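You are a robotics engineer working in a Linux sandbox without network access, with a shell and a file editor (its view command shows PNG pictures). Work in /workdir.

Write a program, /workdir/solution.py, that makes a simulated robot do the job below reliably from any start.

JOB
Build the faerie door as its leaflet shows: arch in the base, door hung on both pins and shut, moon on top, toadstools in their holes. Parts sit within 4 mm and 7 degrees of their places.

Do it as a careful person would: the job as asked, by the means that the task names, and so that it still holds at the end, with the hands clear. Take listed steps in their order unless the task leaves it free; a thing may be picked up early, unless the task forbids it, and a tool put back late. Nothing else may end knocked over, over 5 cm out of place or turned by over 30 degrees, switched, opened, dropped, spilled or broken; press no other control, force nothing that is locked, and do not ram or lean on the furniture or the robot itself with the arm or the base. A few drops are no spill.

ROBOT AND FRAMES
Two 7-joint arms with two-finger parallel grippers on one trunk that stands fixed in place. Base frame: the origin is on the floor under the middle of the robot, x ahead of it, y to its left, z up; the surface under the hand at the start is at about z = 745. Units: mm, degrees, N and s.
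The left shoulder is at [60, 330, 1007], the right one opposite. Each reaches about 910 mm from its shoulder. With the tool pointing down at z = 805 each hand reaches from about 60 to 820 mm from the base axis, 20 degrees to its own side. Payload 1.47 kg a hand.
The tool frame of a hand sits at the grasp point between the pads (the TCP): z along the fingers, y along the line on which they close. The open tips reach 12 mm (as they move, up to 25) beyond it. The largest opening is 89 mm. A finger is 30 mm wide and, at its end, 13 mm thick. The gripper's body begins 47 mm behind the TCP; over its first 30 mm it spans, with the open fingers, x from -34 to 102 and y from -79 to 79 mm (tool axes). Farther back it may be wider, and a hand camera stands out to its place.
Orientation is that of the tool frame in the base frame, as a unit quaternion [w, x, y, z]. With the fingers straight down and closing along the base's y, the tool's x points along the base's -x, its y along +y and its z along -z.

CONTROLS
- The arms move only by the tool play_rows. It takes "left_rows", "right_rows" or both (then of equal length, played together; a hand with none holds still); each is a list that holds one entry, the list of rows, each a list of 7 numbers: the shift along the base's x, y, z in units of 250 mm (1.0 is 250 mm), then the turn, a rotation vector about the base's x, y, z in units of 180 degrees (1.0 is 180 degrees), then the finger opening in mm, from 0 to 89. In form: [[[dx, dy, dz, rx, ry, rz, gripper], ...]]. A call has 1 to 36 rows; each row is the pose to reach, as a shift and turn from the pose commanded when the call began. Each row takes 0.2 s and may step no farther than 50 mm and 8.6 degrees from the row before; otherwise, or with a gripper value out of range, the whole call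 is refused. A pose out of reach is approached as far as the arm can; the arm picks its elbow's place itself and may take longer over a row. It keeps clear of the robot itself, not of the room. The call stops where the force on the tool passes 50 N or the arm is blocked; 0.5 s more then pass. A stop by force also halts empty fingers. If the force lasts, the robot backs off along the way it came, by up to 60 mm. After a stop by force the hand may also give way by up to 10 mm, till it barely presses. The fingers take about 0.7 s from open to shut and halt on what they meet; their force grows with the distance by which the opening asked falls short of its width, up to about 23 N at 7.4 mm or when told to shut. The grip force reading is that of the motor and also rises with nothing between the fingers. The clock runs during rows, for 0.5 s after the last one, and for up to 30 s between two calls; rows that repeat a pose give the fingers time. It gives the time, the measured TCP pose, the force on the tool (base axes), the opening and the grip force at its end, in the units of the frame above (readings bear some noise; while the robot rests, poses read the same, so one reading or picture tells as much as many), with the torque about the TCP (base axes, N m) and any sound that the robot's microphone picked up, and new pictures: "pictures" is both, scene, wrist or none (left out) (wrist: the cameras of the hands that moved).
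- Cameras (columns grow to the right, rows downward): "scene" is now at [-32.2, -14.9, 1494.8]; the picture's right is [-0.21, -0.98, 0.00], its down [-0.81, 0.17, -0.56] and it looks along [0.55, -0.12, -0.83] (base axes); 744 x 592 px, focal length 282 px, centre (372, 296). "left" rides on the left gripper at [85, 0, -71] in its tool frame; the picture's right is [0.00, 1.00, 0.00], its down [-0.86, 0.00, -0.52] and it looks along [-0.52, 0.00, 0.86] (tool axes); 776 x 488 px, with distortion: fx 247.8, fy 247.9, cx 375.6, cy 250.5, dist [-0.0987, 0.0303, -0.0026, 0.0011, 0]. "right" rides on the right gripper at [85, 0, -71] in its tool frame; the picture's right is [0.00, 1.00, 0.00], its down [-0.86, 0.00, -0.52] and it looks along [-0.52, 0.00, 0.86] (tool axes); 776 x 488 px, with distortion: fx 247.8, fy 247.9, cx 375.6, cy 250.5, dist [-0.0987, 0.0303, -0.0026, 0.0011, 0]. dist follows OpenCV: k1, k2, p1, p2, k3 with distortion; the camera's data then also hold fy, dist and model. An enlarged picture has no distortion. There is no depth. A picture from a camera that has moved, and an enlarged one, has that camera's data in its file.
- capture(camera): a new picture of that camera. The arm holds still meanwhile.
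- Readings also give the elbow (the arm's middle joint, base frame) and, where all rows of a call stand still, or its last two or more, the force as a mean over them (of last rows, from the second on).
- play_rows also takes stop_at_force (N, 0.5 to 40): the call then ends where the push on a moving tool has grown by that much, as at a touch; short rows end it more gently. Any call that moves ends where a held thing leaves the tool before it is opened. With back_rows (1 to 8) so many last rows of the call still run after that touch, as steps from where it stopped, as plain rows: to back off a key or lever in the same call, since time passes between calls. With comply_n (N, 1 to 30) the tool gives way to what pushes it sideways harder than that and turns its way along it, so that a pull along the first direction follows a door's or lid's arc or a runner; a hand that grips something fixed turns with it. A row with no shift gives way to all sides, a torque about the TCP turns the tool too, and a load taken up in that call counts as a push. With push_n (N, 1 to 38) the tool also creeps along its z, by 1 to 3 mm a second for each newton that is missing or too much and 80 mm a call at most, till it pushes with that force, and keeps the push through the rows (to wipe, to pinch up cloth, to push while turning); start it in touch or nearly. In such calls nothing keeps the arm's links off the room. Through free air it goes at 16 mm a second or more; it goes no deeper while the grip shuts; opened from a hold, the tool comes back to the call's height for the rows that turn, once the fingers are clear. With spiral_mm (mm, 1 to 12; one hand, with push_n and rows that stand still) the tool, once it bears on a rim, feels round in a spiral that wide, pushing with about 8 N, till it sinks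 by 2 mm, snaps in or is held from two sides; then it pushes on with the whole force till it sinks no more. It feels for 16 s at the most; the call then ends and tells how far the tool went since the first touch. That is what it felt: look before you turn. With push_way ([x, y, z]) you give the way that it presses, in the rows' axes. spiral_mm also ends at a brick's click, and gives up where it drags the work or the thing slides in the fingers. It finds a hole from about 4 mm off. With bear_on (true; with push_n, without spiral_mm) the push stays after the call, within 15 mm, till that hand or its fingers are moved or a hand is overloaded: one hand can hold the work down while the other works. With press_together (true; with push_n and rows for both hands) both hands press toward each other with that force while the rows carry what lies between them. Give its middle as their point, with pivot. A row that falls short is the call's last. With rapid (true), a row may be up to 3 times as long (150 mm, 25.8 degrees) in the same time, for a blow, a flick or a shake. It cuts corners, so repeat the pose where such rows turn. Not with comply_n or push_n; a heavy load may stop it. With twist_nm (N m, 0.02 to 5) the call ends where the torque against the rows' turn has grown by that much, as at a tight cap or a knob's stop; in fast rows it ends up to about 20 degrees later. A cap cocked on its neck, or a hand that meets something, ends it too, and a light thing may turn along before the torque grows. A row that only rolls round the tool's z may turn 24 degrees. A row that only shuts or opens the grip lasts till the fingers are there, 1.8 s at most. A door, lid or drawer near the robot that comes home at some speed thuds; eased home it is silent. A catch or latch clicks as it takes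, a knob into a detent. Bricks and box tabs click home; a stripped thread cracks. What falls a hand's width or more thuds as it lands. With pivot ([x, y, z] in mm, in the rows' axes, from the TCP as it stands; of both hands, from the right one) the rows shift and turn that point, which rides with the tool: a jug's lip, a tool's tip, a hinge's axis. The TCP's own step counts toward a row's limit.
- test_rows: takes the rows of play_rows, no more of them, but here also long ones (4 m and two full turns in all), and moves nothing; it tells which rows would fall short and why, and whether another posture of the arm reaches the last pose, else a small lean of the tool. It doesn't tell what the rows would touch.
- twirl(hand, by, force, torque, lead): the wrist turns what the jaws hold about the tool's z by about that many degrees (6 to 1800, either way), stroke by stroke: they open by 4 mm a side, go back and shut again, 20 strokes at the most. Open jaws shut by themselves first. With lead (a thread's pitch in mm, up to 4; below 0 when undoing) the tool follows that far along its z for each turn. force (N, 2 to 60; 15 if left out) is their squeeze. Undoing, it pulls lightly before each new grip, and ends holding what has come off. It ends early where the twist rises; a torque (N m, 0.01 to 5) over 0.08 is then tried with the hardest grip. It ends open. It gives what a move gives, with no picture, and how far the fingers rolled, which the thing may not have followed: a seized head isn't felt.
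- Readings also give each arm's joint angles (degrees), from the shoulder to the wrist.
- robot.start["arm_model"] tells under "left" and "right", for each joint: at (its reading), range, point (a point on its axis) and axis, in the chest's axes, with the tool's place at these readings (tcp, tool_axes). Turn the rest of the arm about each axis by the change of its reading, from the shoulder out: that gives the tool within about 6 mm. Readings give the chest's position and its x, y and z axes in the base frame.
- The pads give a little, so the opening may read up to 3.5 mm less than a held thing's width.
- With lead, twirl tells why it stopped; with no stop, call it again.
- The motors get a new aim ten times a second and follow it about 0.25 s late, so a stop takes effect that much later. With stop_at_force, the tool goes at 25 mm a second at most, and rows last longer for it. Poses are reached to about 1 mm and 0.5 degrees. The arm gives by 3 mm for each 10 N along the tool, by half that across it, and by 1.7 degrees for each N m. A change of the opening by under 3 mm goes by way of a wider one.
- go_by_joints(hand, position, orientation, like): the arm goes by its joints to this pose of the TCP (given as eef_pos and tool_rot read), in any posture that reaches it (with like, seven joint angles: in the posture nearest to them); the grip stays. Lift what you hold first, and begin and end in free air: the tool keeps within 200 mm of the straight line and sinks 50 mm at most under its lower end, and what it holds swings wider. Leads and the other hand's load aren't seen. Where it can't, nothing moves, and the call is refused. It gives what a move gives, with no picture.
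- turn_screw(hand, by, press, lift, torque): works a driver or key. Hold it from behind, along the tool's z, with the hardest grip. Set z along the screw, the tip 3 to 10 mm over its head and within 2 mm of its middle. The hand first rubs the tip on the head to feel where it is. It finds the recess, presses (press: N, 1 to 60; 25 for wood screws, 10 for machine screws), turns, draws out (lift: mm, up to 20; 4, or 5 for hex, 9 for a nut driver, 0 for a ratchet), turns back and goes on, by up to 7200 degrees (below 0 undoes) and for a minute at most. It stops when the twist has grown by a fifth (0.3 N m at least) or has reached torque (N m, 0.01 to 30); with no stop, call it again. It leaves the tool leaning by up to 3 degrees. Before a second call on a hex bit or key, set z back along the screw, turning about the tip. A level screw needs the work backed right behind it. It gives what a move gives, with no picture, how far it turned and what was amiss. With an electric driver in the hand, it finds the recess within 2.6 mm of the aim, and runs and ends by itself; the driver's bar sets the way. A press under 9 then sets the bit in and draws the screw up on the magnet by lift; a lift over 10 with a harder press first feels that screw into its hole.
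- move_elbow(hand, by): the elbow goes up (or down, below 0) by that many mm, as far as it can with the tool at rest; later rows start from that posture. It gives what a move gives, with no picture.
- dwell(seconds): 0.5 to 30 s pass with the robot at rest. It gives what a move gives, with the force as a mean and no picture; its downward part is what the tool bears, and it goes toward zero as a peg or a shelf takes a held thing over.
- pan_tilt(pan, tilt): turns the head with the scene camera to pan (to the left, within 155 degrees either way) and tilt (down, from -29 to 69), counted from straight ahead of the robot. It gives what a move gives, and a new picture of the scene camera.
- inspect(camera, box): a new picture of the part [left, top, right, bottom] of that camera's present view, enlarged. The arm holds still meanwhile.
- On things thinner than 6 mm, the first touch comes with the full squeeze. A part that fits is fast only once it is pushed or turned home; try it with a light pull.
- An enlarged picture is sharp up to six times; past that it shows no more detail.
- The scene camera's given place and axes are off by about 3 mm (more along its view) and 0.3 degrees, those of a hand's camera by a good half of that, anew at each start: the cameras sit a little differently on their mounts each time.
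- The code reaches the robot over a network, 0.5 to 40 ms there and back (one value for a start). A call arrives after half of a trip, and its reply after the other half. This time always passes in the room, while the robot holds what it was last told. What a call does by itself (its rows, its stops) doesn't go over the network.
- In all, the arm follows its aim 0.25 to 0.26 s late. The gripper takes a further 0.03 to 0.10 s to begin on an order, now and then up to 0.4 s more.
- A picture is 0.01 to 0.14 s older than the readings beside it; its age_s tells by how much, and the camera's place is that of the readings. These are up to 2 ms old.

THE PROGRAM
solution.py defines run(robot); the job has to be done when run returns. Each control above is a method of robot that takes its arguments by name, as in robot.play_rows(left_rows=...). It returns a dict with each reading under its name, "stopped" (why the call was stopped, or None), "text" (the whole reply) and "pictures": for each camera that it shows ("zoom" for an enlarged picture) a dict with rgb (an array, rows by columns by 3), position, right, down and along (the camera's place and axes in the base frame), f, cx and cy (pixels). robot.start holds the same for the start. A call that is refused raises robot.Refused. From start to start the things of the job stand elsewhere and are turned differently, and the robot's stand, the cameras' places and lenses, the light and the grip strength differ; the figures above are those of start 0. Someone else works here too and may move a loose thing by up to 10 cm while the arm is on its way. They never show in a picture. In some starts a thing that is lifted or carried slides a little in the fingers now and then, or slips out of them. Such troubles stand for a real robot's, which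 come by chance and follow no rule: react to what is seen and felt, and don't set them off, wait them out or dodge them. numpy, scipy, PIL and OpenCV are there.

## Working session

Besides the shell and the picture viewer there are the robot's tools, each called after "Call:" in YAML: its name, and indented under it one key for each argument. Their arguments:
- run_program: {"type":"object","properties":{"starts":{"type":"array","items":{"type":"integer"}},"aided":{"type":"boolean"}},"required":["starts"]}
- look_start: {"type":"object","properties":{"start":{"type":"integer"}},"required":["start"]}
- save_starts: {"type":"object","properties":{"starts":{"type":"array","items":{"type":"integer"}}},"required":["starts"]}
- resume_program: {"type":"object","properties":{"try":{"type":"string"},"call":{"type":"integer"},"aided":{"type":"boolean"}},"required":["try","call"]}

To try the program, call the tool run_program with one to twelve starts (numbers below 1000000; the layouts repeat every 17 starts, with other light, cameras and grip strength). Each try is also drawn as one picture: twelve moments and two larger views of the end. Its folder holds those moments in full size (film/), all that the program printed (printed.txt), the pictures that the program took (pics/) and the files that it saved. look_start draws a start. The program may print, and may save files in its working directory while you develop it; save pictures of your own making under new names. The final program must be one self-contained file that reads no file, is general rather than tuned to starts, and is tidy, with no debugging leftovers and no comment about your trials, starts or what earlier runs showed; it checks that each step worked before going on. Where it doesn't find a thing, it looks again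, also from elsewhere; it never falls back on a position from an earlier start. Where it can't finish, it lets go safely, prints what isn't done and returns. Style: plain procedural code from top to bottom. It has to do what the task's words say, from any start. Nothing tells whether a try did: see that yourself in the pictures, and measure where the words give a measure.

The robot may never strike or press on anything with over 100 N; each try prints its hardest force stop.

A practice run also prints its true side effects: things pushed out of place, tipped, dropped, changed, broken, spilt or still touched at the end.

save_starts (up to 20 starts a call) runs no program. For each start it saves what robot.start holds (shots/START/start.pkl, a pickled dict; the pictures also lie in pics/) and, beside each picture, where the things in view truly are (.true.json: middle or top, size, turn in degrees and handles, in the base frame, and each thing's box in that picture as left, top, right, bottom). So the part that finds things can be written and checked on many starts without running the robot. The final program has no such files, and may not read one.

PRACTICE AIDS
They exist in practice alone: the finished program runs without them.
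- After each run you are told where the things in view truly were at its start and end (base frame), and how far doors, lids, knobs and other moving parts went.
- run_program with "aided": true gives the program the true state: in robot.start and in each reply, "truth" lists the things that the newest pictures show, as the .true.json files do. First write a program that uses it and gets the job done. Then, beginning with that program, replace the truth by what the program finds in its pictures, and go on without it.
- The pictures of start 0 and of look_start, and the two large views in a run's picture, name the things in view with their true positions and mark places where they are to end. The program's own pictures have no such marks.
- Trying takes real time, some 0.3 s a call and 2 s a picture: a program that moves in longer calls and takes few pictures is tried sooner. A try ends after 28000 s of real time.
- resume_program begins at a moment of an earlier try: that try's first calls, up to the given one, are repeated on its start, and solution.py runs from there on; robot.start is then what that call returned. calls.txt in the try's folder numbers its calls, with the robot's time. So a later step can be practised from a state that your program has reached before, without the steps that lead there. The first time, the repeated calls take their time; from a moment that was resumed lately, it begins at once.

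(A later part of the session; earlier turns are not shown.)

```bash
cd /workdir; grep -n '' runs/053_start183/log.txt | awk -F: '$1>=560 && $1<=905' | grep -v 'sure 0\.[012]' | cut -c1-230 | head -150
```

```text
567:285  589s     measure moon [#115,#116] <485.6,-167.3,873.0 yaw-36.3 z(-0.342,-0.025,-0.94)> sure 0.43 moved [ 5.9 26. ] 
571:285  590s    search moon -> [<485.6,-167.3,873.0 yaw-36.3 z(-0.342,-0.025,-0.94)>,0.43] (1.9s)
572:286  592s    play r 13 <485.4,-157.8,966.0 yaw60.0 z(-0.129,-0.224,-0.97)> e [-0.5  0.6  0.4] 0.2 F [0.3 0.3 0.4] w 88.7 q [ 28   8  -2 106  -8  78 -31]   
573:288  596s    play r 27 <470.1,-162.6,966.0 yaw150.0 z(0.224,-0.129,-0.97)> e [ 0.7 -1.3 -0.1] 0.3 F [-0.8  0.   0.1] w 88.7 q [  34  -11   -7  131  -18   52 -112]   
574:289  597s    measure arch [#117,#118] <470.7,-188.0,767.7 yaw160.8 z(0.003,0.006,1.00)> sure 0.75 moved [0.1 0.5] 
575:289  597s    measure arch [#117,#118] <470.7,-188.0,767.7 yaw160.8 z(0.003,0.006,1.00)> sure 0.75 moved [0.1 0.5] 
656:289  600s    search moon -> [<448.3,-177.0,812.2 yaw-55.7 z(0.290,0.118,0.95)>,0.11] (2.6s)
657:289  600s    survey 
658:290  602s     play r 9 <464.0,-160.0,1094.8 yaw150.2 z(0.228,-0.130,-0.96)> e [ 0.6  1.6 -0.2] 0.0 F [-0.2 -0.3 -0.7] w 88.7 q [  35  -15   -5  114  -15   73 -116]   
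659:292  606s     play r 40 <477.8,115.7,1012.2 yaw30.0 z(0.000,0.000,-1.00)> e [-0.6  1.  -0.7] 0.1 F [-0.6 -1.1  0.1] w 88.7 q [45 28  2 72 -1 80 18]   
660:294  611s     play r 31 <378.0,-56.5,994.2 yaw120.0 z(0.129,-0.224,-0.97)> e [ 0.2 -1.   1.3] 0.3 F [-0.3  0.7  0.4] w 88.7 q [ 40  -8   7 120 -14  72 -67]   
661:296  615s     play r 35 <487.3,-108.8,994.2 yaw-60.0 z(-0.129,0.224,-0.97)> e [-0.8 -0.3 -1. ] 0.3 F [0.1 0.3 0.1] w 88.7 q [ 23   3  -3 110  16  70  75]   
662:297  616s     measure base [#119,#120,#121] <481.0,-156.6,754.2 yaw160.9 z(-0.000,0.000,1.00)> sure 0.73 moved [0.2 0. ] 
663:297  616s     measure board [#119,#120,#121] <440.4,-20.4,745.0 yaw-93.9 z(0.000,-0.000,1.00)> sure 0.37 moved [4.  0.4] 
664:298  617s     play r 7 <490.3,-115.9,1082.2 yaw-59.7 z(-0.126,0.226,-0.97)> e [ 0.6 -0.1  0.3] 0.1 F [-0.3 -1.2 -0.4] w 88.7 q [22  2 -3 96 15 85 77]   
665:301  620s     align base [-0.5 -0.2 -0.5] [0.03, 0.03, 0.11] 0.76
666:301  621s     measure leaflet [#122] <770.2,158.7,745.0 yaw-97.7 z(-0.000,-0.000,1.00)> sure 0.35 moved [1.  0.2] 
667:301  621s     measure door [#119,#120,#121,#122] <474.6,-176.4,785.1 yaw161.9 z(-0.017,0.011,1.00)> sure 0.53 moved [1.2 0.5] 
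668:301  621s     measure red [#119,#120,#121,#122] <306.9,-9.2,753.8 yaw104.6 z(-0.023,0.014,1.00)> sure 0.54 moved [2.8 2.3] 
669:301  621s     measure purple [#119,#120,#121,#122] <365.0,-342.4,742.9 yaw-17.5 z(-0.005,-0.032,1.00)> sure 0.52 moved [1.4 0.9] 
671:301  621s      measure moon [#119,#120,#121,#122] <450.3,-388.7,758.1 yaw170.2 z(-0.221,-0.764,-0.61)> sure 0.31 moved [ 2.3 12.4] 
673:301  621s      measure moon [#119,#120,#121,#122] <456.5,-393.1,758.4 yaw170.0 z(-0.431,-0.530,-0.73)> sure 0.39 moved [ 2.3 14.4] 
675:301  622s      measure moon [#119,#120,#121,#122] <454.7,-389.7,761.2 yaw162.4 z(-0.363,-0.664,-0.65)> sure 0.30 moved [13.  13.9] 
679:301  622s      measure moon [#119,#120,#121,#122] <457.6,-394.3,757.6 yaw-21.1 z(-0.565,-0.484,-0.67)> sure 0.33 moved [ 5.9 23.2] 
681:301  622s      measure moon [#119,#120,#121,#122] <459.7,-400.8,747.8 yaw47.2 z(-0.855,0.329,0.40)> sure 0.31 moved [ 8.  18.4] 
682:301  622s      measure moon [#119,#120,#121,#122] <459.6,-400.7,747.9 yaw47.5 z(-0.855,0.329,0.40)> sure 0.31 moved [ 4.7 15.6] 
683:301  622s      measure moon [#119,#120,#121,#122] <459.7,-400.9,747.7 yaw47.3 z(-0.856,0.327,0.40)> sure 0.31 moved [14.9 30.7] 
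716:301  625s      measure moon [#119,#120,#121,#122] <459.6,-400.7,748.0 yaw-132.4 z(-0.854,0.334,0.40)> sure 0.35 moved [ 2.6 18.5] 
717:301  625s      measure moon [#119,#120,#121,#122] <459.6,-400.6,748.2 yaw-132.6 z(-0.851,0.339,0.40)> sure 0.35 moved [10.4 29.3] 
718:301  625s      measure moon [#119,#120,#121,#122] <459.4,-401.7,753.1 yaw-126.4 z(-0.801,0.597,-0.05)> sure 0.48 moved [ 8.1 35.2] 
719:301  625s      measure moon [#119,#120,#121,#122] <459.7,-404.3,750.6 yaw-132.7 z(-0.735,0.677,0.02)> sure 0.56 moved [18.2 41.5] 
720:301  625s      measure moon [#119,#120,#121,#122] <459.3,-398.9,754.6 yaw-118.9 z(-0.879,0.477,0.02)> sure 0.39 moved [12.4 29.6] 
723:301  625s      measure moon [#119,#120,#121,#122] <452.3,-384.0,762.8 yaw176.0 z(-0.140,-0.749,-0.65)> sure 0.30 moved [ 5.5 10.7] 
725:301  626s      measure moon [#119,#120,#121,#122] <454.5,-389.5,761.3 yaw163.2 z(-0.350,-0.667,-0.66)> sure 0.30 moved [11.8 12.8] 
731:301  626s     search moon -> [<459.7,-404.3,750.6 yaw-132.7 z(-0.735,0.677,0.02)>,0.56] (4.8s)
732:301  626s     measure arch [#119,#120,#121,#122] <470.9,-186.1,767.2 yaw160.8 z(-0.007,-0.007,1.00)> sure 0.62 moved [1.8 0.9] 
733:303  631s    play r 20 <448.0,-376.2,858.6 yaw-90.0 z(0.000,0.000,-1.00)> e [ 0.7  0.7 -0.3] 0.3 F [-0.1  0.1 -0.5] w 88.7 q [ 10  -5 -17 142  -2  43  85]   
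734:306  636s    play r 37 <447.1,-382.1,859.4 yaw90.0 z(-0.000,-0.259,-0.97)> e [0.2 0.6 0.4] 0.2 F [-1.  -0.2 -0.4] w 88.7 q [ 27  -6 -28 143 -26  45 -72]   
735:307  637s    measure moon [#123,#124] <460.2,-405.1,753.3 yaw-132.5 z(-0.737,0.672,-0.07)> sure 0.50 moved [2.9 7.3] 
736:307  637s    measure moon [#123,#124] <460.2,-405.1,753.3 yaw-132.5 z(-0.737,0.673,-0.07)> sure 0.50 moved [ 8.9 17.8] 
737:307  637s    measure moon [#123,#124] <460.3,-405.1,753.3 yaw-132.4 z(-0.737,0.672,-0.07)> sure 0.50 moved [ 9.  17.2] 
740:307  637s   locate -> True
741:308  640s    play r 29 <522.6,-311.1,1021.3 yaw30.0 z(-0.224,-0.129,-0.97)> e [-0.1  1.8 -0.9] 0.5 F [ 0.6  0.1 -1.1] w 88.7 q [ 28   9 -24  97  -3  88 -26]   
742:310  644s    play r 31 <394.5,-277.5,1021.3 yaw120.0 z(0.129,-0.224,-0.97)> e [-0.6 -2.2  0.5] 0.4 F [ 0.6 -0.3 -0.5] w 88.7 q [ 42 -33 -19 137 -26  75 -87]   
743:311  646s    search_flat tray -> [<476.7,-528.5,745.1 yaw-90.1 z(-0.000,-0.000,1.00)>,0.36] (0.2s)
744:311  646s    plan_move moon -> None (0.1s)
745:311  646s    plan_move moon -> None (0.0s)
746:311  646s    plan_move moon -> None (0.3s)
747:311  646s    plan_move moon -> None (0.1s)
748:311  647s    plan_move moon -> None (0.4s)
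749:311  647s    locate purple 
750:312  649s     play r 12 <353.3,-324.0,918.0 yaw120.0 z(0.129,-0.224,-0.97)> e [0.2 0.5 0.8] 0.3 F [ 0.2 -0.4  0.7] w 88.7 q [ 37 -41 -24 158 -35  61 -85]   
751:314  653s     play r 26 <385.4,-331.9,918.0 yaw30.0 z(-0.224,-0.129,-0.97)> e [ 0.   0.7 -0.1] 0.5 F [-0.3 -0.2 -0.3] w 88.7 q [ 25 -15 -20 138 -12  70 -18]   
752:315  654s     measure purple [#127,#128] <364.7,-344.2,744.3 yaw-17.5 z(0.000,-0.000,1.00)> sure 0.75 moved [2.3 1.8] 
753:315  654s     measure purple [#127,#128] <364.2,-346.7,841.1 yaw-17.5 z(0.012,0.052,-1.00)> sure 0.55 moved [1.3 1.3] 
754:315  654s    locate -> True
755:315  655s    plan_move purple -> [right,grasp(0, 0, 180)c0<0.0,0.0,56.0 yaw-90.0 z(0.000,0.000,-1.00)>,goal(board<170.0,-95.2,9.0 yaw-120.0 z(0.000,0.000,1.00)>)] (1.4s)
756:315  655s   next_move moon -> [purple,right,grasp(0, 0, 180)c0<0.0,0.0,56.0 yaw-90.0 z(0.000,0.000,-1.00)>,goal(board<170.0,-95.2,9.0 yaw-120.0 z(0.000,0.000,1.00)>)] (18.1s)
757:315  655s   take right purple grasp(0, 0, 180)c0<0.0,0.0,56.0 yaw-90.0 z(0.000,0.000,-1.00)> 
758:316  659s    HEARD heard: thud
759:316  659s    play r 19 <364.8,-344.2,847.6 yaw57.5 z(-0.000,0.000,-1.00)> e [-0.2 -0.9  0.2] 0.3 F [ 0.  -0.5  0.2] w 49.8 q [ 26 -24 -31 159 -17  44 -47]   
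761:317  660s    !! take the purple is not where it was
762:317  660s   recover 
763:318  661s    play r 15 <364.8,-345.1,1097.8 yaw57.5 z(-0.005,0.002,-1.00)> e [-0.5  0.9 -1.5] 0.0 F [ 0.2  0.2 -1.2] w 49.8 q [ 27 -36 -20 125 -12  89 -47]   
764:318  661s   locate moon 
765:319  664s    play r 18 <453.3,-384.3,860.5 yaw60.0 z(-0.129,-0.224,-0.97)> e [0.8 1.  0.1] 0.4 F [ 0.2 -0.8  0.2] w 89.1 q [ 25   1 -26 134 -16  53 -50]   
766:321  668s    play r 27 <458.1,-399.5,860.5 yaw-30.0 z(-0.224,0.129,-0.97)> e [-0.5 -1.7  1.2] 0.4 F [0.2 0.3 0.1] w 89.1 q [ 18   7 -31 126   9  62  11]   
767:322  669s    measure moon [#130,#131] <460.3,-405.3,753.4 yaw-132.1 z(-0.740,0.669,-0.07)> sure 0.56 moved [0.2 2.3] 
768:322  669s    measure moon [#130,#131] <460.3,-405.3,753.4 yaw-132.0 z(-0.740,0.669,-0.07)> sure 0.56 moved [ 8.3 16.4] 
769:322  669s    measure moon [#130,#131] <460.3,-405.3,753.5 yaw-131.9 z(-0.742,0.667,-0.07)> sure 0.56 moved [ 8.4 15.7] 
770:322  669s    measure moon [#130,#131] <456.9,-408.5,754.5 yaw-139.9 z(-0.637,0.758,-0.14)> sure 0.37 moved [12.  24.7] 
772:322  669s   locate -> True
773:323  673s    play r 22 <570.7,-413.0,1021.3 yaw-0.0 z(-0.259,0.000,-0.97)> e [-0.2  0.1 -0.7] 0.3 F [-0.1  1.  -0.7] w 89.1 q [ 15  24 -31  78   8  96 -15]   
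774:325  677s    play r 31 <476.5,-319.8,1021.3 yaw90.0 z(-0.000,-0.259,-0.97)> e [ 0.8 -0.2 -0.4] 0.5 F [-0.7 -0.3 -0.3] w 89.1 q [ 28 -11 -18 119 -18  75 -74]   
775:326  678s    search_flat tray -> [<477.4,-529.5,745.1 yaw-90.2 z(-0.000,-0.000,1.00)>,0.31] (0.2s)
776:326  678s    plan_move moon -> None (0.0s)
777:326  678s    plan_move moon -> None (0.0s)
778:326  678s    plan_move moon -> None (0.2s)
779:326  679s    plan_move moon -> None (0.1s)
780:326  679s    plan_move moon -> None (0.2s)
781:326  679s    plan_move moon -> None (0.4s)
782:326  679s    plan_move moon -> None (0.1s)
783:326  679s    plan_move moon -> None (0.1s)
784:326  680s    plan_move moon -> None (0.1s)
785:326  680s    plan_move moon -> None (0.4s)
786:326  680s    plan_move moon -> None (0.1s)
787:326  680s    plan_move moon -> None (0.1s)
788:326  680s    plan_move moon -> None (0.1s)
789:326  680s    plan_move moon -> None (0.4s)
790:326  681s    plan_move moon -> None (0.1s)
791:326  681s    plan_move moon -> None (0.1s)
792:326  681s    plan_move moon -> None (0.1s)
793:326  681s    locate purple 
794:327  684s     play r 14 <375.4,-323.6,919.4 yaw60.0 z(-0.129,-0.224,-0.97)> e [-0.9  0.2 -0.3] 0.3 F [ 0.2  0.1 -0.2] w 89.1 q [ 24 -20 -14 144 -18  67 -40]   
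795:329  687s     play r 20 <384.6,-355.3,919.4 yaw-30.0 z(-0.224,0.129,-0.97)> e [1.5 0.3 0.9] 0.3 F [ 0.2  0.2 -0.2] w 89.1 q [ 11 -14 -18 137   2  70  23]   
798:330  688s     search purple -> [<327.7,-339.0,750.1 yaw-136.8 z(-0.903,0.334,0.27)>,0.83] (0.2s)
799:331  690s     play r 15 <294.1,-342.5,888.1 yaw-60.0 z(-0.129,0.224,-0.97)> e [-1.   1.  -0.5] 0.2 F [0.2 0.7 0.9] w 89.1 q [  3 -36 -16 161   3  64  50]   
800:333  693s     play r 20 <302.0,-310.5,888.1 yaw30.0 z(-0.224,-0.129,-0.97)> e [ 0.3 -1.   0.2] 0.1 F [0.5 0.  1.2] w 89.1 q [ 26 -29 -16 155 -13  68 -11]   
801:334  694s     measure purple [#136,#137] <328.2,-339.1,750.5 yaw-136.7 z(-0.904,0.333,0.27)> sure 0.68 moved [0.7 0.1] 
803:334  694s    locate -> True
804:334  696s    plan_move purple -> [left,grasp(0, -60, 0)c2<0.0,13.8,56.0 yaw90.0 z(0.000,-0.866,-0.50)>,goal(board<170.0,-95.2,9.0 yaw80.0 z(0.000,0.000,1.00)>)] (1.2s)
805:334  696s   next_move moon -> [purple,left,grasp(0, -60, 0)c2<0.0,13.8,56.0 yaw90.0 z(0.000,-0.866,-0.50)>,goal(board<170.0,-95.2,9.0 yaw80.0 z(0.000,0.000,1.00)>)] (26.6s)
806:334  696s   take left purple grasp(0, -60, 0)c2<0.0,13.8,56.0 yaw90.0 z(0.000,-0.866,-0.50)> 
807:335  698s    play r 13 <309.0,-307.7,1097.3 yaw30.1 z(-0.224,-0.128,-0.97)> e [-0.  -0.1  0.6] 0.1 F [ 0.1  0.1 -0.2] w 89.1 q [ 27 -32 -11 122  -9 104 -13]   
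808:338  703s    play l 26 <274.7,-304.8,821.0 yaw-12.6 z(0.164,-0.299,-0.94)> e [1.2 0.8 0.2] 0.4 F [-0.2 -0.1  0.3] w 50.4 q [ 57  38  16  97 -27  29  76]   
809:339  704s    measure purple [#138] <327.4,-338.1,750.5 yaw-106.1 z(-0.904,0.333,0.27)> sure 0.72 moved [1.3 0. ] 
810:340  705s    play l 1 <275.6,-306.8,811.6 yaw-12.6 z(0.164,-0.299,-0.94)> e [-0.5 -0.5  0.2] 0.3 F [-0.1  0.6  0.4] w 50.4 q [ 58  39  16  96 -27  28  76]   
811:341  706s    play l 9 <281.4,-317.3,778.4 yaw-12.6 z(0.164,-0.299,-0.94)> e [-1.4 -0.8 -0.2] 0.3 F [-0.6  0.2  0.4] w 50.4 q [ 59  45  14  92 -28  26  77] 4  
812:342  707s    play l 1 <281.4,-317.3,778.4 yaw-12.6 z(0.164,-0.299,-0.94)> e [ 0.1  0.3 -0.3] 0.3 F [-0.6 -0.1  0.2] w 50.4 q [ 59  45  14  92 -28  26  77] 4  
813:343  708s    play l 6 <281.5,-317.0,778.1 yaw-12.5 z(0.161,-0.298,-0.94)> e [0.  0.2 0.1] 0.0 F [-0.4  0.1  1.1] w 35.6 q [ 59  45  14  92 -28  26  77]   
814:344  710s    play l 11 <281.5,-316.8,803.2 yaw-12.5 z(0.161,-0.298,-0.94)> e [ 0.3 -0.5 -0.3] 0.0 F [ 0.6 -0.1 -0.8] w 35.6 q [ 58  42  16  92 -27  29  76]   
815:344  710s   put left goal(board<170.0,-95.2,9.0 yaw80.0 z(0.000,0.000,1.00)>) 
816:347  712s    hold purple #139 [0.43, 0.46] shift [-2.1 -1.2  2.1] turn [ 0.4 -0.1 -0.7] [0.54, 0.54, 0.55] 
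817:347  714s    route <281.8,-317.3,802.9 yaw-12.5 z(0.161,-0.298,-0.94)> <338.1,-167.5,843.2 yaw74.7 z(-0.202,-0.841,-0.50)> 48 1.8s
818:349  726s    play l 48 <338.1,-167.5,843.2 yaw74.7 z(-0.202,-0.841,-0.50)> e [ 0.4 -0.7 -1.8] 0.2 F [ 0.3  0.2 -0.7] w 35.6 q [  5  32  49 124  90  27  35] 3  
819:350  727s    play l 4 <338.1,-167.5,843.2 yaw74.7 z(-0.202,-0.841,-0.50)> e [-0.3  0.4  0.7] 0.4 F [ 0.2  0.1 -0.1] w 35.6 q [  4  31  49 124  89  27  37]   
820:351  728s    measure board [#142] <439.1,-22.0,745.1 yaw-93.9 z(0.000,0.000,1.00)> sure 0.47 moved [2. 0.] 
821:351  728s    measure board [#142] <439.1,-22.0,745.1 yaw-93.9 z(0.000,0.000,1.00)> sure 0.47 moved [2. 0.] 
822:351  728s    line_up left goal(board<170.0,-95.2,9.0 yaw80.0 z(0.000,0.000,1.00)>) 
823:354  731s     hold purple #143 [0.51, 0.42] shift [ 1.7 -0.3 -1.4] turn [ 0.1  0.7 -0.2] [0.61, 0.6, 0.6] 
824:355  732s     play l 5 <336.7,-170.5,825.9 yaw74.3 z(-0.200,-0.848,-0.49)> e [0.1 0.3 0.5] 0.1 F [ 0.  -0.7 -0.6] w 35.6 q [  5  35  48 123  93  26  31] 5  
825:355  732s    lower left goal(board<170.0,-95.2,9.0 yaw80.0 z(0.000,0.000,1.00)>) False 
826:356  734s     play l 13 <336.7,-170.5,807.4 yaw74.3 z(-0.200,-0.848,-0.49)> e [-0.5  0.6  3.1] 0.1 F [-0.4 -0.2  0.5] w 35.6 q [  6  37  47 122  94  26  28] 3 ose now lies on the row's line, as far along as the tool got 
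827:359  737s     hold purple #146 [0.48, 0.44] shift [-0.5  0.1  0.6] turn [-0.2 -0.4  0. ] [0.59, 0.59, 0.59] 
828:359  737s    lower -> True
829:359  737s    let_go left 
830:360  739s     play l 6 <336.2,-169.9,810.5 yaw74.2 z(-0.199,-0.848,-0.49)> e [0. 0. 0.] 0.0 F [-0.3  0.3 -0.8] w 50.1 q [  6  37  47 122  94  26  28]   
831:361  740s     play l 9 <345.0,-132.6,832.1 yaw74.2 z(-0.199,-0.848,-0.49)> e [-0.6 -0.4 -0.2] 0.0 F [-0.1 -0.1 -1.2] w 50.1 q [  0  30  48 128  91  31  32]   
832:361  740s   locate moon 
833:362  742s    play l 16 <350.4,-107.6,1086.6 yaw74.2 z(-0.199,-0.848,-0.49)> e [ 1.9  0.3 -0.1] 0.2 F [ 0.2 -0.7  0. ] w 50.1 q [-10 -14  44 125  78  65  73]   
834:365  746s    play r 23 <448.5,-405.8,860.7 yaw-90.0 z(0.000,0.259,-0.97)> e [-0.9 -0.3 -0.3] 0.2 F [0.4 0.8 1. ] w 89.1 q [  6  -2 -23 138  18  50  60]   
835:367  749s    play r 22 <459.3,-394.0,860.7 yaw-0.0 z(-0.259,0.000,-0.97)> e [0.7 0.  1.8] 0.3 F [-0.5  0.6 -0.7] w 89.1 q [  8   7 -17 125   0  63  -9]   
901:368  752s    search moon -> [<508.5,-394.6,834.5 yaw-138.1 z(0.934,-0.290,-0.21)>,0.22] (1.5s)
902:368  752s    survey 
903:369  754s     play r 14 <467.8,-394.1,1091.5 yaw-0.1 z(-0.260,0.004,-0.97)> e [-0.1 -0.5  0.3] 0.1 F [0.  0.1 0.7] w 89.1 q [  8   0 -16  94  -2 100  -8]   
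904:370  758s     play r 34 <466.1,66.0,1012.3 yaw-60.0 z(0.000,0.000,-1.00)> e [ 0.9  1.4 -1.3] 0.2 F [-0.1  1.  -0.1] w 89.1 q [ 39  18   6  86  -2  76 105]   
905:372  761s     play r 24 <517.0,-91.5,994.3 yaw30.0 z(-0.224,-0.129,-0.97)> e [-1.3 -0.1  0.8] 0.2 F [ 0.7 -0.4  0.1] w 89.1 q [19 21 11 83 -4 91  0]   
```

```bash
cd /workdir; cat /tmp/v.py; python3 /tmp/v.py 053_start183 130 131 149 150 155 156; cat dev/src/20_shapes.py
```

```text
import pickle,cv2,sys,numpy as np
exec(open('/workdir/dev/off.py').read())
run=sys.argv[1];ims=[]
for n in sys.argv[2:]:
    p=pickle.load(open(f'/workdir/runs/{run}/shots/{n}.pkl','rb'));im=cv2.imdecode(p['jpg'],1)[...,::-1].copy()
    cv2.putText(im,f"{n} {p['cam']}",(5,30),0,1,(0,255,255),2);ims.append(im)
sheet(ims,3,w=520,h=350)
# In a part's own frame x points to the right, y to the back and z up from its foot.
HINGE_ON_ARCH = np.array([-47.0, -16.45, 18])
HINGE_ON_DOOR = np.array([-47.1, -4.1, 0])


def arch_shape():
    x, y, _ = HINGE_ON_ARCH
    outer, inner = ([(r, 0), *arc(0, 94.3, r, 0, 180, 14), (-r, 0)] for r in (56, 34.1))
    solids = band(outer, inner, 8, 1, 'stone')
    solids += [block((-8.8, 8.8), (-8, 8), (148, 153), 'stone'), block((-2.4, 2.4), (-2.4, 2.4), (153, 161.5), 'iron')]
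    for ledge, tip in ((36, 47.1), (86, 101.2)):
        solids += [block((x - 4.4, x + 4.4), (y - 4.3, -8), (ledge - 4.3, ledge), 'iron'),
                   lathe(x, y, [(1.9, ledge), (1.9, tip - 2), (0.7, tip)], 'iron', 8)]
    return make_shape(solids)


def door_shape():
    x, y, _ = HINGE_ON_DOOR
    solids = [slab([(-37, 0), (37, 0), *arc(0, 76, 37, 0, 180, 12)], (-2.9, 2.9), 'teal')]
    for z in (22, 72):
        solids += [block((x + 4, 8), (-5, -2.9), (z - 3, z + 3), 'iron'),
                   lathe(x, y, [(5.95, z - 4), (5.95, z + 4)], 'iron')]
    knob = lathe(27.1, 48, [(5, 9), (5, 12), (3, 13)], 'gold', 12)['hull'].points
    return make_shape(solids + [solid(knob @ turn(X, 90).T, 'gold')], step=1.5, skin_step=2)


def moon_shape():
    solids = band(arc(0, 29.85, 20.05, 164, 376, 14), arc(0, 39.1, 18.4, 189, 351, 14), 5.5, 0.8, 'gold')
    return make_shape(solids + [block((-8.95, 8.95), (-6.95, 6.95), (0, 10.9), 'gold')], step=1, skin_step=2)


def toadstool_shape(paint, radius, stem, neck, rim, top):
    cap = [(0.93 * radius, neck), *arc(0, rim, (radius, top - rim), 0, 78, 6), (0.1, top)]
    stalk = [(stem - 0.8, 0), (stem, 0.8), (stem, neck)]
    shape = make_shape([lathe(0, 0, cap, paint, 24), lathe(0, 0, stalk, 'cream', 12)], step=1.5, skin_step=2.5)
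    return dict(shape, round=True)


def base_shape():
    left = [(-49.7, -65.8), (-82.6, -57.2), (-89, -51.5), (-100.7, -11.6), (-96.1, 37.7), (-91.2, 46.2), (-71, 63)]
    right = [(51.8, -66.7), (86.6, -54), (91.1, -47.5), (99.9, -8), (94.6, 40.8), (92, 47.3), (70, 63.9)]
    solids = [solid([(k * x, k * y, z) for x, y in half + [(0, -61.8), (0, 68)] for k, z in layers], paint)
              for paint, layers in (('moss', ((1, 13), (1, 27), (0.985, 28))), ('plain', ((1, 0), (1, 13))))
              for half in (left, right)]
    holes = [oblong(-45, 32, 23.2, 17.3), oblong(45, 32, 23.2, 17.3), arc(-73.9, -28, 5.8), arc(68, -26, 7.6)]
    stones = [arc(-0.1, -2, (22.9, 12.7), sides=9), arc(-12.1, -29.9, (16.1, 8.95), sides=9),
              arc(13.9, -45.9, (13.4, 7.45), sides=9)]
    patches = [e for hole in holes for e in patch(hole, 27.2, 'moss')]
    patches += [e for stone in stones for e in patch(stone, 28.8, 'moss')]
    return make_shape(solids, patches, step=3, skin_step=8)


def board_shape():
    racks = [((-198, -62), (53, 87)), ((-158, -96.5), (-56, -43.7)), ((-158, -96.5), (-36.4, -24.3)),
             ((75, 195), (-112, -78.4))]
    solids = [block((-230, 230), (-140, 140), (0, 9), 'wood')] + [block(xs, ys, (9, 21), 'wood') for xs, ys in racks]
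    holes = [arc(100, -95.2, 7.8), arc(170, -95.2, 5.9)]
    shape = make_shape(solids, [e for hole in holes for e in patch(hole, 21, 'wood')], step=5, skin_step=16)
    around = [(x, y, 0, *Z, PAINTS.index('table')) for x in range(-275, 276, 10) for y in range(-185, 186, 10)
              if abs(x) > 235 or abs(y) > 145]
    return dict(shape, skin=RANDOM.permutation(np.vstack([shape['skin'], around])), backdrop=True)


def leaflet_shape():
    """The leaning sheet on its stand, with its darkest prints."""
    sheet = pose((0, -91, 2), turn(X, -27))
    prints = [((-192, -105), (180, 208)), ((62, 188), (22, 106)), ((-75, 22), (16, 46)), ((-55, -6), (46, 104)),
              ((35, 68), (192, 230))]
    solids = [slab([(-210, 0), (210, 0), (-210, 298), (210, 298)], (0, 4), 'paper')]
    solids += [block(us, (-0.3, 0), vs, 'ink') for us, vs in prints]
    solids = [solid(apply(sheet, piece['hull'].points), PAINTS[piece['paint']]) for piece in solids]
    stand = solid([(x, y, z) for x in (-205, 205) for y, z in ((-86, 0), (97, 0), (46, 255))])
    shape = make_shape(solids + [stand], step=8, skin_step=12)
    front = shape['skin'][shape['skin'][:, 3:6] @ sheet[:3, 1] < -0.9]
    ink = front[front[:, 6] == PAINTS.index('ink')]
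    return dict(shape, skin=RANDOM.permutation(np.vstack([front] + [ink] * 4)))


def tray_shape():
    """The laundry tray, and the shirt heaped in it."""
    tub = [(x, y, z) for inset, z in ((10, 0), (0, 55)) for x, y in oblong(0, 0, 230 - inset, 300 - inset)]
    shirt = lathe(8, 8, [(92, 55), (80, 85), (45, 115)], 'purple')
    shape = make_shape([solid(tub, 'cream'), shirt], step=8, skin_step=14)
    return dict(shape, edges=shape['edges'][shape['edges'][:, 15] == shape['paint']])


SHAPES = dict(arch=arch_shape(), door=door_shape(), moon=moon_shape(), base=base_shape(), board=board_shape(),
              red=toadstool_shape('red', 24, 7, 58.3, 62.7, 76),
              purple=toadstool_shape('purple', 18, 5.2, 44.6, 48, 58.3), leaflet=leaflet_shape(), tray=tray_shape())
ARM_LINK = make_shape([lathe(0, 0, [(65, -50), (65, 400)], 'plain', 8)], step=500, skin_step=200)

# Room to keep out of. The table, the clutter to the left of the board and the space over things not yet found are
# placed by the board, and the wall by the tray; the bounds (the far left, the robot's stands) are in the base frame.
ZONES = dict(table=[block((-900, 900), (-900, 900), (-300, 0))], unknown=[block((-330, 330), (-600, 600), (0, 190))],
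             clutter=[block((-300, 300), (325, 900), (0, 55))], wall=[block((-500, 1500), (-900, -540), (0, 2000))],
             bounds=[block((-500, 1500), (540, 900), (0, 2000))]
             + [lathe(x, y, [(r, 0), (r, top)], 'plain', 8)
                for x, y, r, top in ((60, 330, 85, 1070), (60, -330, 85, 1070), (-20, 0, 70, 1600))])
SHAPES.update({name: make_shape(solids, step=500, skin_step=200) for name, solids in ZONES.items()})


def fingertip(opening):
    """How far the fingertips reach beyond the TCP; they swing on links."""
    return np.sqrt(55 ** 2 - (opening / 2 - 9) ** 2) - 30.3


@lru_cache(maxsize=None)
def hand_shape(opening):
    """Fingers, links, body, wrist and camera, in the tool frame."""
    tip, solids = fingertip(opening), []
    for side in (-1, 1):
        y = side * (opening / 2 + np.array([0, 6, 13, 16, 31]))
        pad = [(-16, tip - 40), (16, tip - 40), (16, tip - 2.5), (13.5, tip), (-13.5, tip), (-16, tip - 2.5)]
        solids += [slab(pad, y[[0, 1]], 'plain'), block((-10, 10), y[[1, 2]], (tip - 40, tip - 7)),
                   solid([(x, v, tip + z) for x in (-15, 15) for v, z in
                          ((y[0], -40), (y[3], -40), (y[4], -60), (y[4], -68), (y[0], -68))])]
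    solids += [block((-32, 34), (-54, 54), (-150, -47)), block((-9, 9), (-86, 86), (-100, -43)),
               block((-60, -32), (-20, 20), (-150, -78)), lathe(0, 0, [(48, -250), (48, -150)], 'plain', 8),
               slab([(70, -74), (98, -61), (108, -88), (34, -140), (34, -110)], (-15, 15), 'plain')]
    return make_shape(solids, step=6, skin_step=14)
```

View /tmp/a.png

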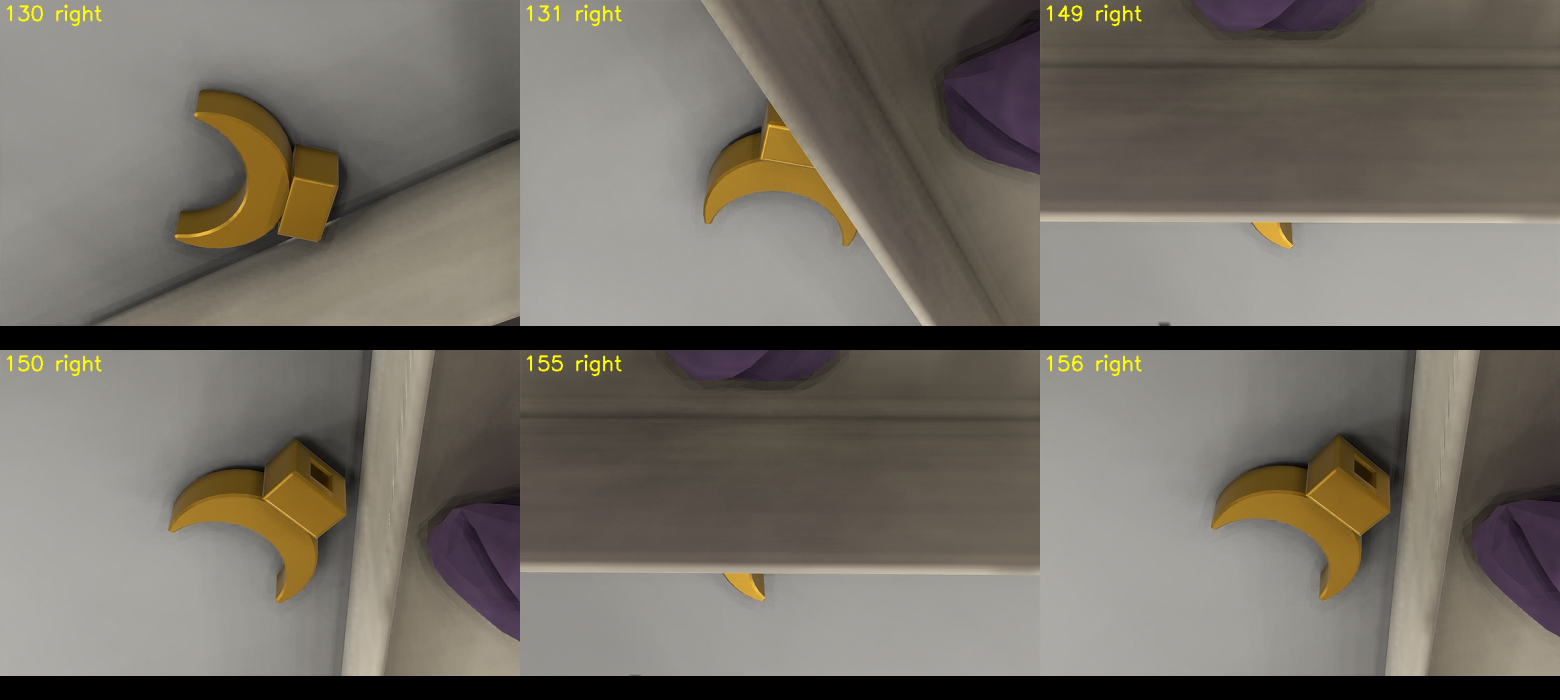

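```bash
cd /workdir; cat dev/src/30_vision.py
```

```text
# ---------------------------------------------------------------- pictures

# Hue, saturation and brightness of each paint, with the table top taken as white.
COLOURS = dict(stone=((12, 68), (0.07, 0.33), (0.15, 0.85)), teal=((155, 205), (0.27, 2), (0.12, 2)),
               gold=((30, 54), (0.64, 2), (0.15, 3)), red=((-14, 14), (0.5, 2), (0.15, 3)),
               purple=((252, 305), (0.24, 2), (0.12, 2)), moss=((64, 100), (0.27, 0.62), (0.12, 0.9)),
               wood=((20, 46), (0.27, 0.64), (0.4, 3)), iron=((-180, 540), (-1, 2), (-1, 0.27)),
               cream=((22, 62), (0.1, 0.33), (0.55, 3)), paper=((-180, 540), (-1, 0.2), (0.95, 3)),
               ink=((-180, 540), (-1, 2), (-1, 0.6)), table=((-180, 540), (-1, 0.14), (0.55, 1.5)),
               plain=((0, 0), (2, 2), (0, 0)))


def likeness(rgb, paint):
    """From 0 to 1: how much each colour looks like a paint."""
    h, s, v = np.moveaxis(cv2.cvtColor(rgb, cv2.COLOR_RGB2HSV), -1, 0)
    hues, sats, values = COLOURS[PAINTS[paint]]
    h = (h - np.mean(hues) + 180) % 360 - 180 + np.mean(hues)
    like = 1.0
    for channel, (low, high), soft in ((h, hues, 8), (s, sats, 0.07), (v, values, 0.14)):
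        like = like * np.clip(np.minimum(channel - low, high - channel) / soft + 0.5, 0, 1)
    return like.astype(np.float32)


def paint_map(shot, paint):
    if paint not in shot['maps']:
        shot['maps'][paint] = likeness(shot['rgb'], paint)
    return shot['maps'][paint]


def project(shot, points):
    """Pixels and depths of points in the base frame."""
    local = apply(inverse(shot['camera']), points)
    depth = np.maximum(local[..., 2], 1.0)
    return local[..., :2] / depth[..., None] * shot['f'] + shot['centre'], depth


def framed(shot, pixels, margin=0):
    return ((pixels >= margin) & (pixels <= np.array(shot['rgb'].shape[1::-1]) - 1 - margin)).all(axis=-1)


def lookup(image, pixels, outside=0.0):
    u, v = np.moveaxis(np.rint(np.clip(pixels, -1, 9999)).astype(int), -1, 0)
    inside = (u >= 0) & (v >= 0) & (u < image.shape[1]) & (v < image.shape[0])
    return np.where(inside, image[v * inside, u * inside], outside)


def outline_mask(shot, shape, T, grow=0):
    mask = np.zeros(shot['rgb'].shape[:2], np.uint8)
    for piece in shape['solids']:
        pixels, depth = project(shot, apply(T, piece['hull'].points))
        if depth.min() > 10:
            cv2.fillConvexPoly(mask, cv2.convexHull(np.rint(pixels).astype(np.int32)), 1)
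    return cv2.dilate(mask, np.ones((2 * grow + 1,) * 2, np.uint8)) > 0


def hidden(points, eye, things):
    """Which points lie behind one of the (shape, pose) things, seen from the eye."""
    blocked = np.zeros(len(points), bool)
    starts, ends = points + 2.0 * unit(eye - points), eye + 30.0 * unit(points - eye)
    for shape, T in things:
        middle = apply(T, shape['middle'])
        near = np.linalg.norm(np.cross(unit(points - eye), middle - eye), axis=1) < shape['radius']
        normals, offsets = shape['planes'][:, :3], shape['planes'][:, 3]
        here = apply(inverse(T), starts[near]) @ normals.T + offsets
        slope = apply(inverse(T), ends[near]) @ normals.T + offsets - here
        crossing = -here / np.where(abs(slope) < 1e-9, 1e-9, slope)
        enter = np.maximum.reduceat(np.where(slope < 0, crossing, 0), shape['starts'], axis=1).clip(0)
        leave = np.minimum.reduceat(np.where(slope >= 0, crossing, 1), shape['starts'], axis=1).clip(None, 1)
        blocked[near] |= (enter < leave).any(axis=1)
    return blocked


# ---------------------------------------------------------------- fitting a shape to pictures

def match_edges(shape, T, shot, reach, others):
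    """For each edge sample in view, the likeliest places of that edge in the picture, within reach mm."""
    edges, eye = shape['edges'], shot['camera'][:3, 3]
    towards = unit(apply(inverse(T), eye) - edges[:, :3])
    n1, n2 = edges[:, 6:9], edges[:, 9:12]
    f1, f2, bend = (n1 * towards).sum(axis=1), (n2 * towards).sum(axis=1), (n1 * n2).sum(axis=1)
    border = (f1 * f2 < 0) | ((bend > 0.9999) & (f1 > 0.2))
    crease = (bend < 0.6) & (np.minimum(f1, f2) > 0.15) & (reach < 3)
    points = apply(T, edges[:, :3])
    end_on = abs((edges[:, 3:6] * towards).sum(axis=1)) >= 0.97
    use = (border | crease) & ~end_on & framed(shot, project(shot, points)[0], 4)
    use[use] = ~hidden(points[use], eye, [(shape, T), *others, *shot['hands']])
    edges, points, border = edges[use], points[use], border[use]
    if not len(edges):
        return None
    pixels, depth = project(shot, points)
    along = unit(project(shot, points + 0.1 * edges[:, 3:6] @ T[:3, :3].T)[0] - pixels)
    across = along[:, ::-1] * (1, -1)
    outward = project(shot, points + 0.1 * edges[:, 12:15] @ T[:3, :3].T)[0] - pixels
    across *= np.where((across * outward).sum(axis=1) < 0, -1, 1)[:, None]
    pitch = np.maximum(reach * shot['f'] / depth / 14, 0.6)
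    offsets = pitch[:, None] * np.arange(-18, 19)
    profile = 0
    for aside in (-1.5, 0, 1.5):
        grid = ((pixels + aside * along)[:, None] + offsets[..., None] * across[:, None]).astype(np.float32)
        profile = profile + cv2.remap(shot['rgb'], grid, None, cv2.INTER_LINEAR, borderMode=cv2.BORDER_REPLICATE) / 3
    like = np.zeros(offsets.shape, np.float32)
    for paint in np.unique(edges[:, 15]).astype(int):
        like[edges[:, 15] == paint] = likeness(profile[edges[:, 15] == paint], paint)
    rise = np.linalg.norm(profile[:, 5:-3] - profile[:, 3:-5], axis=2)
    contrast = rise / (profile[:, 4:-4].mean(axis=2) + 0.15)
    ends_here = like[:, :-8] * (1 - like[:, 8:])
    worth = contrast ** 2 / (contrast ** 2 + 0.12 ** 2) * np.where(border[:, None], 0.25 + 0.75 * ends_here, 0.3)
    before, peak, after = rise[:, :-2], rise[:, 1:-1], rise[:, 2:]
    strength = np.sqrt(peak / (peak.max(axis=1, keepdims=True) + 1e-6))
    worth = worth[:, 1:-1] * ((peak >= before) & (peak > after)) * strength
    place = offsets[:, 5:-5] + pitch[:, None] * (after - before) / (2 * np.maximum(2 * peak - before - after, 1e-6))
    best = np.argsort(-worth, axis=1)[:, :3]
    return dict(shot=shot, local=edges[:, :3], across=across, border=border, worth=np.take_along_axis(worth, best, 1),
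                place=np.take_along_axis(place, best, 1) + (pixels * across).sum(axis=1)[:, None])


def misfits(match, T, spread):
    """Each sample's distance to its best match in mm, that match's weight, and the way to move it there."""
    shot, across = match['shot'], match['across']
    points = apply(T, match['local'])
    pixels, depth = project(shot, points)
    miss = (match['place'] - (pixels * across).sum(axis=1)[:, None]) * (depth / shot['f'])[:, None]
    spread = np.maximum(spread, 0.6 * depth / shot['f'])[:, None]
    weight = match['worth'] / (1 + (miss / spread) ** 2) ** 2
    pick = np.arange(len(miss)), weight.argmax(axis=1)
    ways = np.c_[across, -((pixels - shot['centre']) * across).sum(axis=1) / shot['f']] @ shot['camera'][:3, :3].T
    return miss[pick], weight[pick], points, ways


def fit(shape, T, shots, reaches=(6, 3, 1.5), doubt=(20, 20, 20, 20, 20, 20), axes=np.eye(3), others=(), mount=0):
    """Moves a shape from T till its edges lie on those in the pictures.

    doubt says how far T may be off along and about the given axes. With mount over 0, the camera's
    place on its mount is fitted too. Gives the pose, the share of edges that were met, and the mount's correction.
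    """
    frame = np.kron(np.eye(2), axes)
    prior = np.diag(np.r_[np.zeros(6), 1 / (mount * np.array([2, 2, 3, 0.2, 0.2, 0.2]) + 1e-4) ** 2])
    prior[:6, :6] = frame @ np.diag(1 / np.array(doubt, float) ** 2) @ frame.T
    if 'round' in shape:
        prior[3:6, 3:6] += 100 * np.outer(T[:3, 2], T[:3, 2])
    moved, matches, correction = np.zeros(12), [], np.eye(4)
    cameras, shots = [shot['camera'] for shot in shots], [dict(shot) for shot in shots]
    for reach in reaches:
        matches = [m for m in (match_edges(shape, T, shot, reach, others) for shot in shots) if m]
        for spread in reach * np.array([0.8, 0.55, 0.4, 0.3, 0.25]):
            middle = apply(T, shape['middle'])
            normal, pull = prior.copy(), -prior @ moved
            for match in matches:
                miss, weight, points, ways = misfits(match, T, spread)
                eye, axes_of_camera = match['shot']['camera'][:3, 3], match['shot']['camera'][:3, :3]
                J = np.c_[ways, np.radians(np.cross(points - middle, ways)), -ways @ axes_of_camera,
                          -np.radians(np.cross(points - eye, ways)) @ axes_of_camera]
                normal += J.T * weight @ J / 0.7 ** 2
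                pull += J.T * weight @ miss / 0.7 ** 2
            step = np.linalg.solve(normal, pull)
            moved += step
            T = pose(middle + step[:3], turn(step[3:6])) @ shifted(T, -middle)
            correction = pose(moved[6:9], turn(moved[9:]))
            for shot, camera in zip(shots, cameras):
                shot['camera'] = camera @ correction
    met = [misfits(match, T, 0.6)[1][match['border']] for match in matches]
    met = np.concatenate(met + [np.zeros(5)])
    return T, float(np.minimum(met * 2, 1).mean()), correction


def colour_share(shape, T, shots, others, paint):
    """The share of the visible skin with this paint that shows it in the pictures; a half if none is visible."""
    skin = shape['skin'][shape['skin'][:, 6] == paint][:400]
    points, met, seen = apply(T, skin[:, :3]), 1, 2
    for shot in shots:
        eye, pixels = shot['camera'][:3, 3], project(shot, points)[0]
        facing = (skin[:, 3:6] @ T[:3, :3].T * unit(eye - points)).sum(axis=1).clip(0) * framed(shot, pixels)
        facing[facing > 0] *= ~hidden(points[facing > 0], eye, [(shape, T), *others, *shot['hands']])
        met, seen = met + facing @ lookup(paint_map(shot, paint), pixels), seen + facing.sum()
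    return float(met / seen)


# ---------------------------------------------------------------- searching pictures for a shape

def evidence(shape, shot, others):
    """For each paint of a shape: 1 where the picture shows it, -1 where it shows that the shape is not there."""
    maps = np.array([paint_map(shot, paint) for paint in np.unique(painted(shape)[:, 6]).astype(int)])
    if 'backdrop' in shape:  # the board and the table round it: any other colour may be a thing that stands on them
        return maps - maps[::-1]
    against = 1 - maps.max(axis=0)
    for other, T in [*others, *shot['hands']]:
        against[outline_mask(shot, other, T, 2)] = 0
    return maps - against


def painted(shape):
    return shape['skin'][shape['skin'][:, 6] != PAINTS.index('plain')]


def shrunk(image, shot, mm):
    """A picture averaged over cells some mm wide and framed with zeros, and the cells' width in pixels."""
    cell = max(1, round(mm * shot['f'] / shot['range']))
    rows, columns = np.array(image.shape) // cell
    small = cv2.resize(image[:rows * cell, :columns * cell], (columns, rows), interpolation=cv2.INTER_AREA)
    return np.pad(cv2.blur(small, (3, 3)), 1), cell


def coverage(skin, layers, Rs, ps, shots, maps):
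    """How well skin points would cover their paints in the pictures, for many poses at once."""
    total, points = 0, np.float32(np.c_[skin[:, :3], np.ones(len(skin))].T)
    for shot, (images, cell) in zip(shots, maps):
        (u0, v0), f, (_, rows, columns) = (shot['centre'] + 0.5) / cell + 1, shot['f'] / cell, images.shape
        lens = np.array([[f, 0, u0], [0, f, v0], [0, 0, 1]]) @ shot['camera'][:3, :3].T
        away = ps - shot['camera'][:3, 3]
        matrices = np.float32(lens @ np.concatenate([Rs, away[..., None]], axis=2)).transpose(1, 0, 2)
        u, v, depth = (matrices.reshape(-1, 4) @ points).reshape(3, len(ps), -1)
        near = 1 / np.maximum(depth, 20)
        cells = (v * near).clip(0, rows - 1).astype('i4') * columns + (u * near).clip(0, columns - 1).astype('i4')
        facing = np.float32(np.einsum('pi,pij->pj', -unit(away), Rs)) @ np.float32(skin[:, 3:6].T)
        weight = facing.clip(0) * np.minimum(np.float32(shot['range']) * near, 1.3) ** 2
        total = total + (images.take(cells + layers * rows * columns) * weight).sum(axis=1)
    return 4 * total / len(skin) / len(shots)


def climb(shape, Rs, ps, shots, others, shifts=np.eye(3), turns=np.eye(3)):
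    """Improves many guesses by random steps along and about the given axes; gives the best that differ."""
    middle = (ps + Rs @ shape['middle']).mean(axis=0)
    shots = [dict(shot, range=np.linalg.norm(shot['camera'][:3, 3] - middle)) for shot in shots]
    sharp, skin = [evidence(shape, shot, others) for shot in shots], painted(shape)
    layers = np.unique(skin[:, 6], return_inverse=True)[1]
    for scale, keep, count in ((0.25, 160, 70), (0.12, 60, 120), (0.06, 30, 200), (0.025, 30, 400)):
        mm = scale * shape['radius']
        maps = [[shrunk(image, shot, mm / 5) for image in images] for shot, images in zip(shots, sharp)]
        maps = [(np.array([image for image, _ in pairs]), pairs[0][1]) for pairs in maps]
        scores = coverage(skin[:count], layers[:count], Rs, ps, shots, maps)
        for size in (1.3, 1, 0.5) * 4:
            spin = Rotation.from_rotvec(RANDOM.normal(0, 1.2 * size * scale, (len(ps), len(turns))) @ turns).as_matrix()
            shift = RANDOM.normal(0, 0.7 * size * mm, (len(ps), len(shifts))) @ shifts
            new_Rs, new_ps = spin @ Rs, ps + (Rs - spin @ Rs) @ shape['middle'] + shift
            new = coverage(skin[:count], layers[:count], new_Rs, new_ps, shots, maps)
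            better = new > scores
            Rs, ps = np.where(better[:, None, None], new_Rs, Rs), np.where(better[:, None], new_ps, ps)
            scores = np.maximum(new, scores)
        order = np.argsort(-scores)[:keep]
        Rs, ps, scores = Rs[order], ps[order], scores[order]
    best = []
    for R, p, score in zip(Rs, ps, scores):
        if all(np.linalg.norm(p - T[:3, 3]) > 0.3 * shape['radius'] or angle(R[:, 2], T[:3, 2]) > 25 for T, _ in best):
            best.append((pose(p, R), float(score)))
    return best[:3]


def colour_spots(shape, shots, points, others, most):
    """The points where the pictures agree best on a patch of the shape's colour."""
    score, seen = np.zeros(len(points)), np.full(len(points), 0.5)
    for shot in shots:
        like, pixels = paint_map(shot, shape['paint']), project(shot, points)[0]
        scale = shot['f'] / np.linalg.norm(shot['camera'][:3, 3] - points.mean(axis=0))
        spot, around = (cv2.blur(like, (2 * round(mm * scale) + 1,) * 2) for mm in (6, 1.5 * shape['radius']))
        open_view = ~np.any([outline_mask(shot, *thing) for thing in [*others, *shot['hands']]], axis=0)
        score += lookup(spot - around, pixels)
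        seen += lookup(np.maximum(open_view, like), pixels)
    score, spots = score / seen, []
    while len(spots) < most and score.max() > 0.15:
        spots.append(points[score.argmax()])
        score[np.linalg.norm(points - spots[-1], axis=1) < 1.3 * shape['radius']] = 0
    return spots
```

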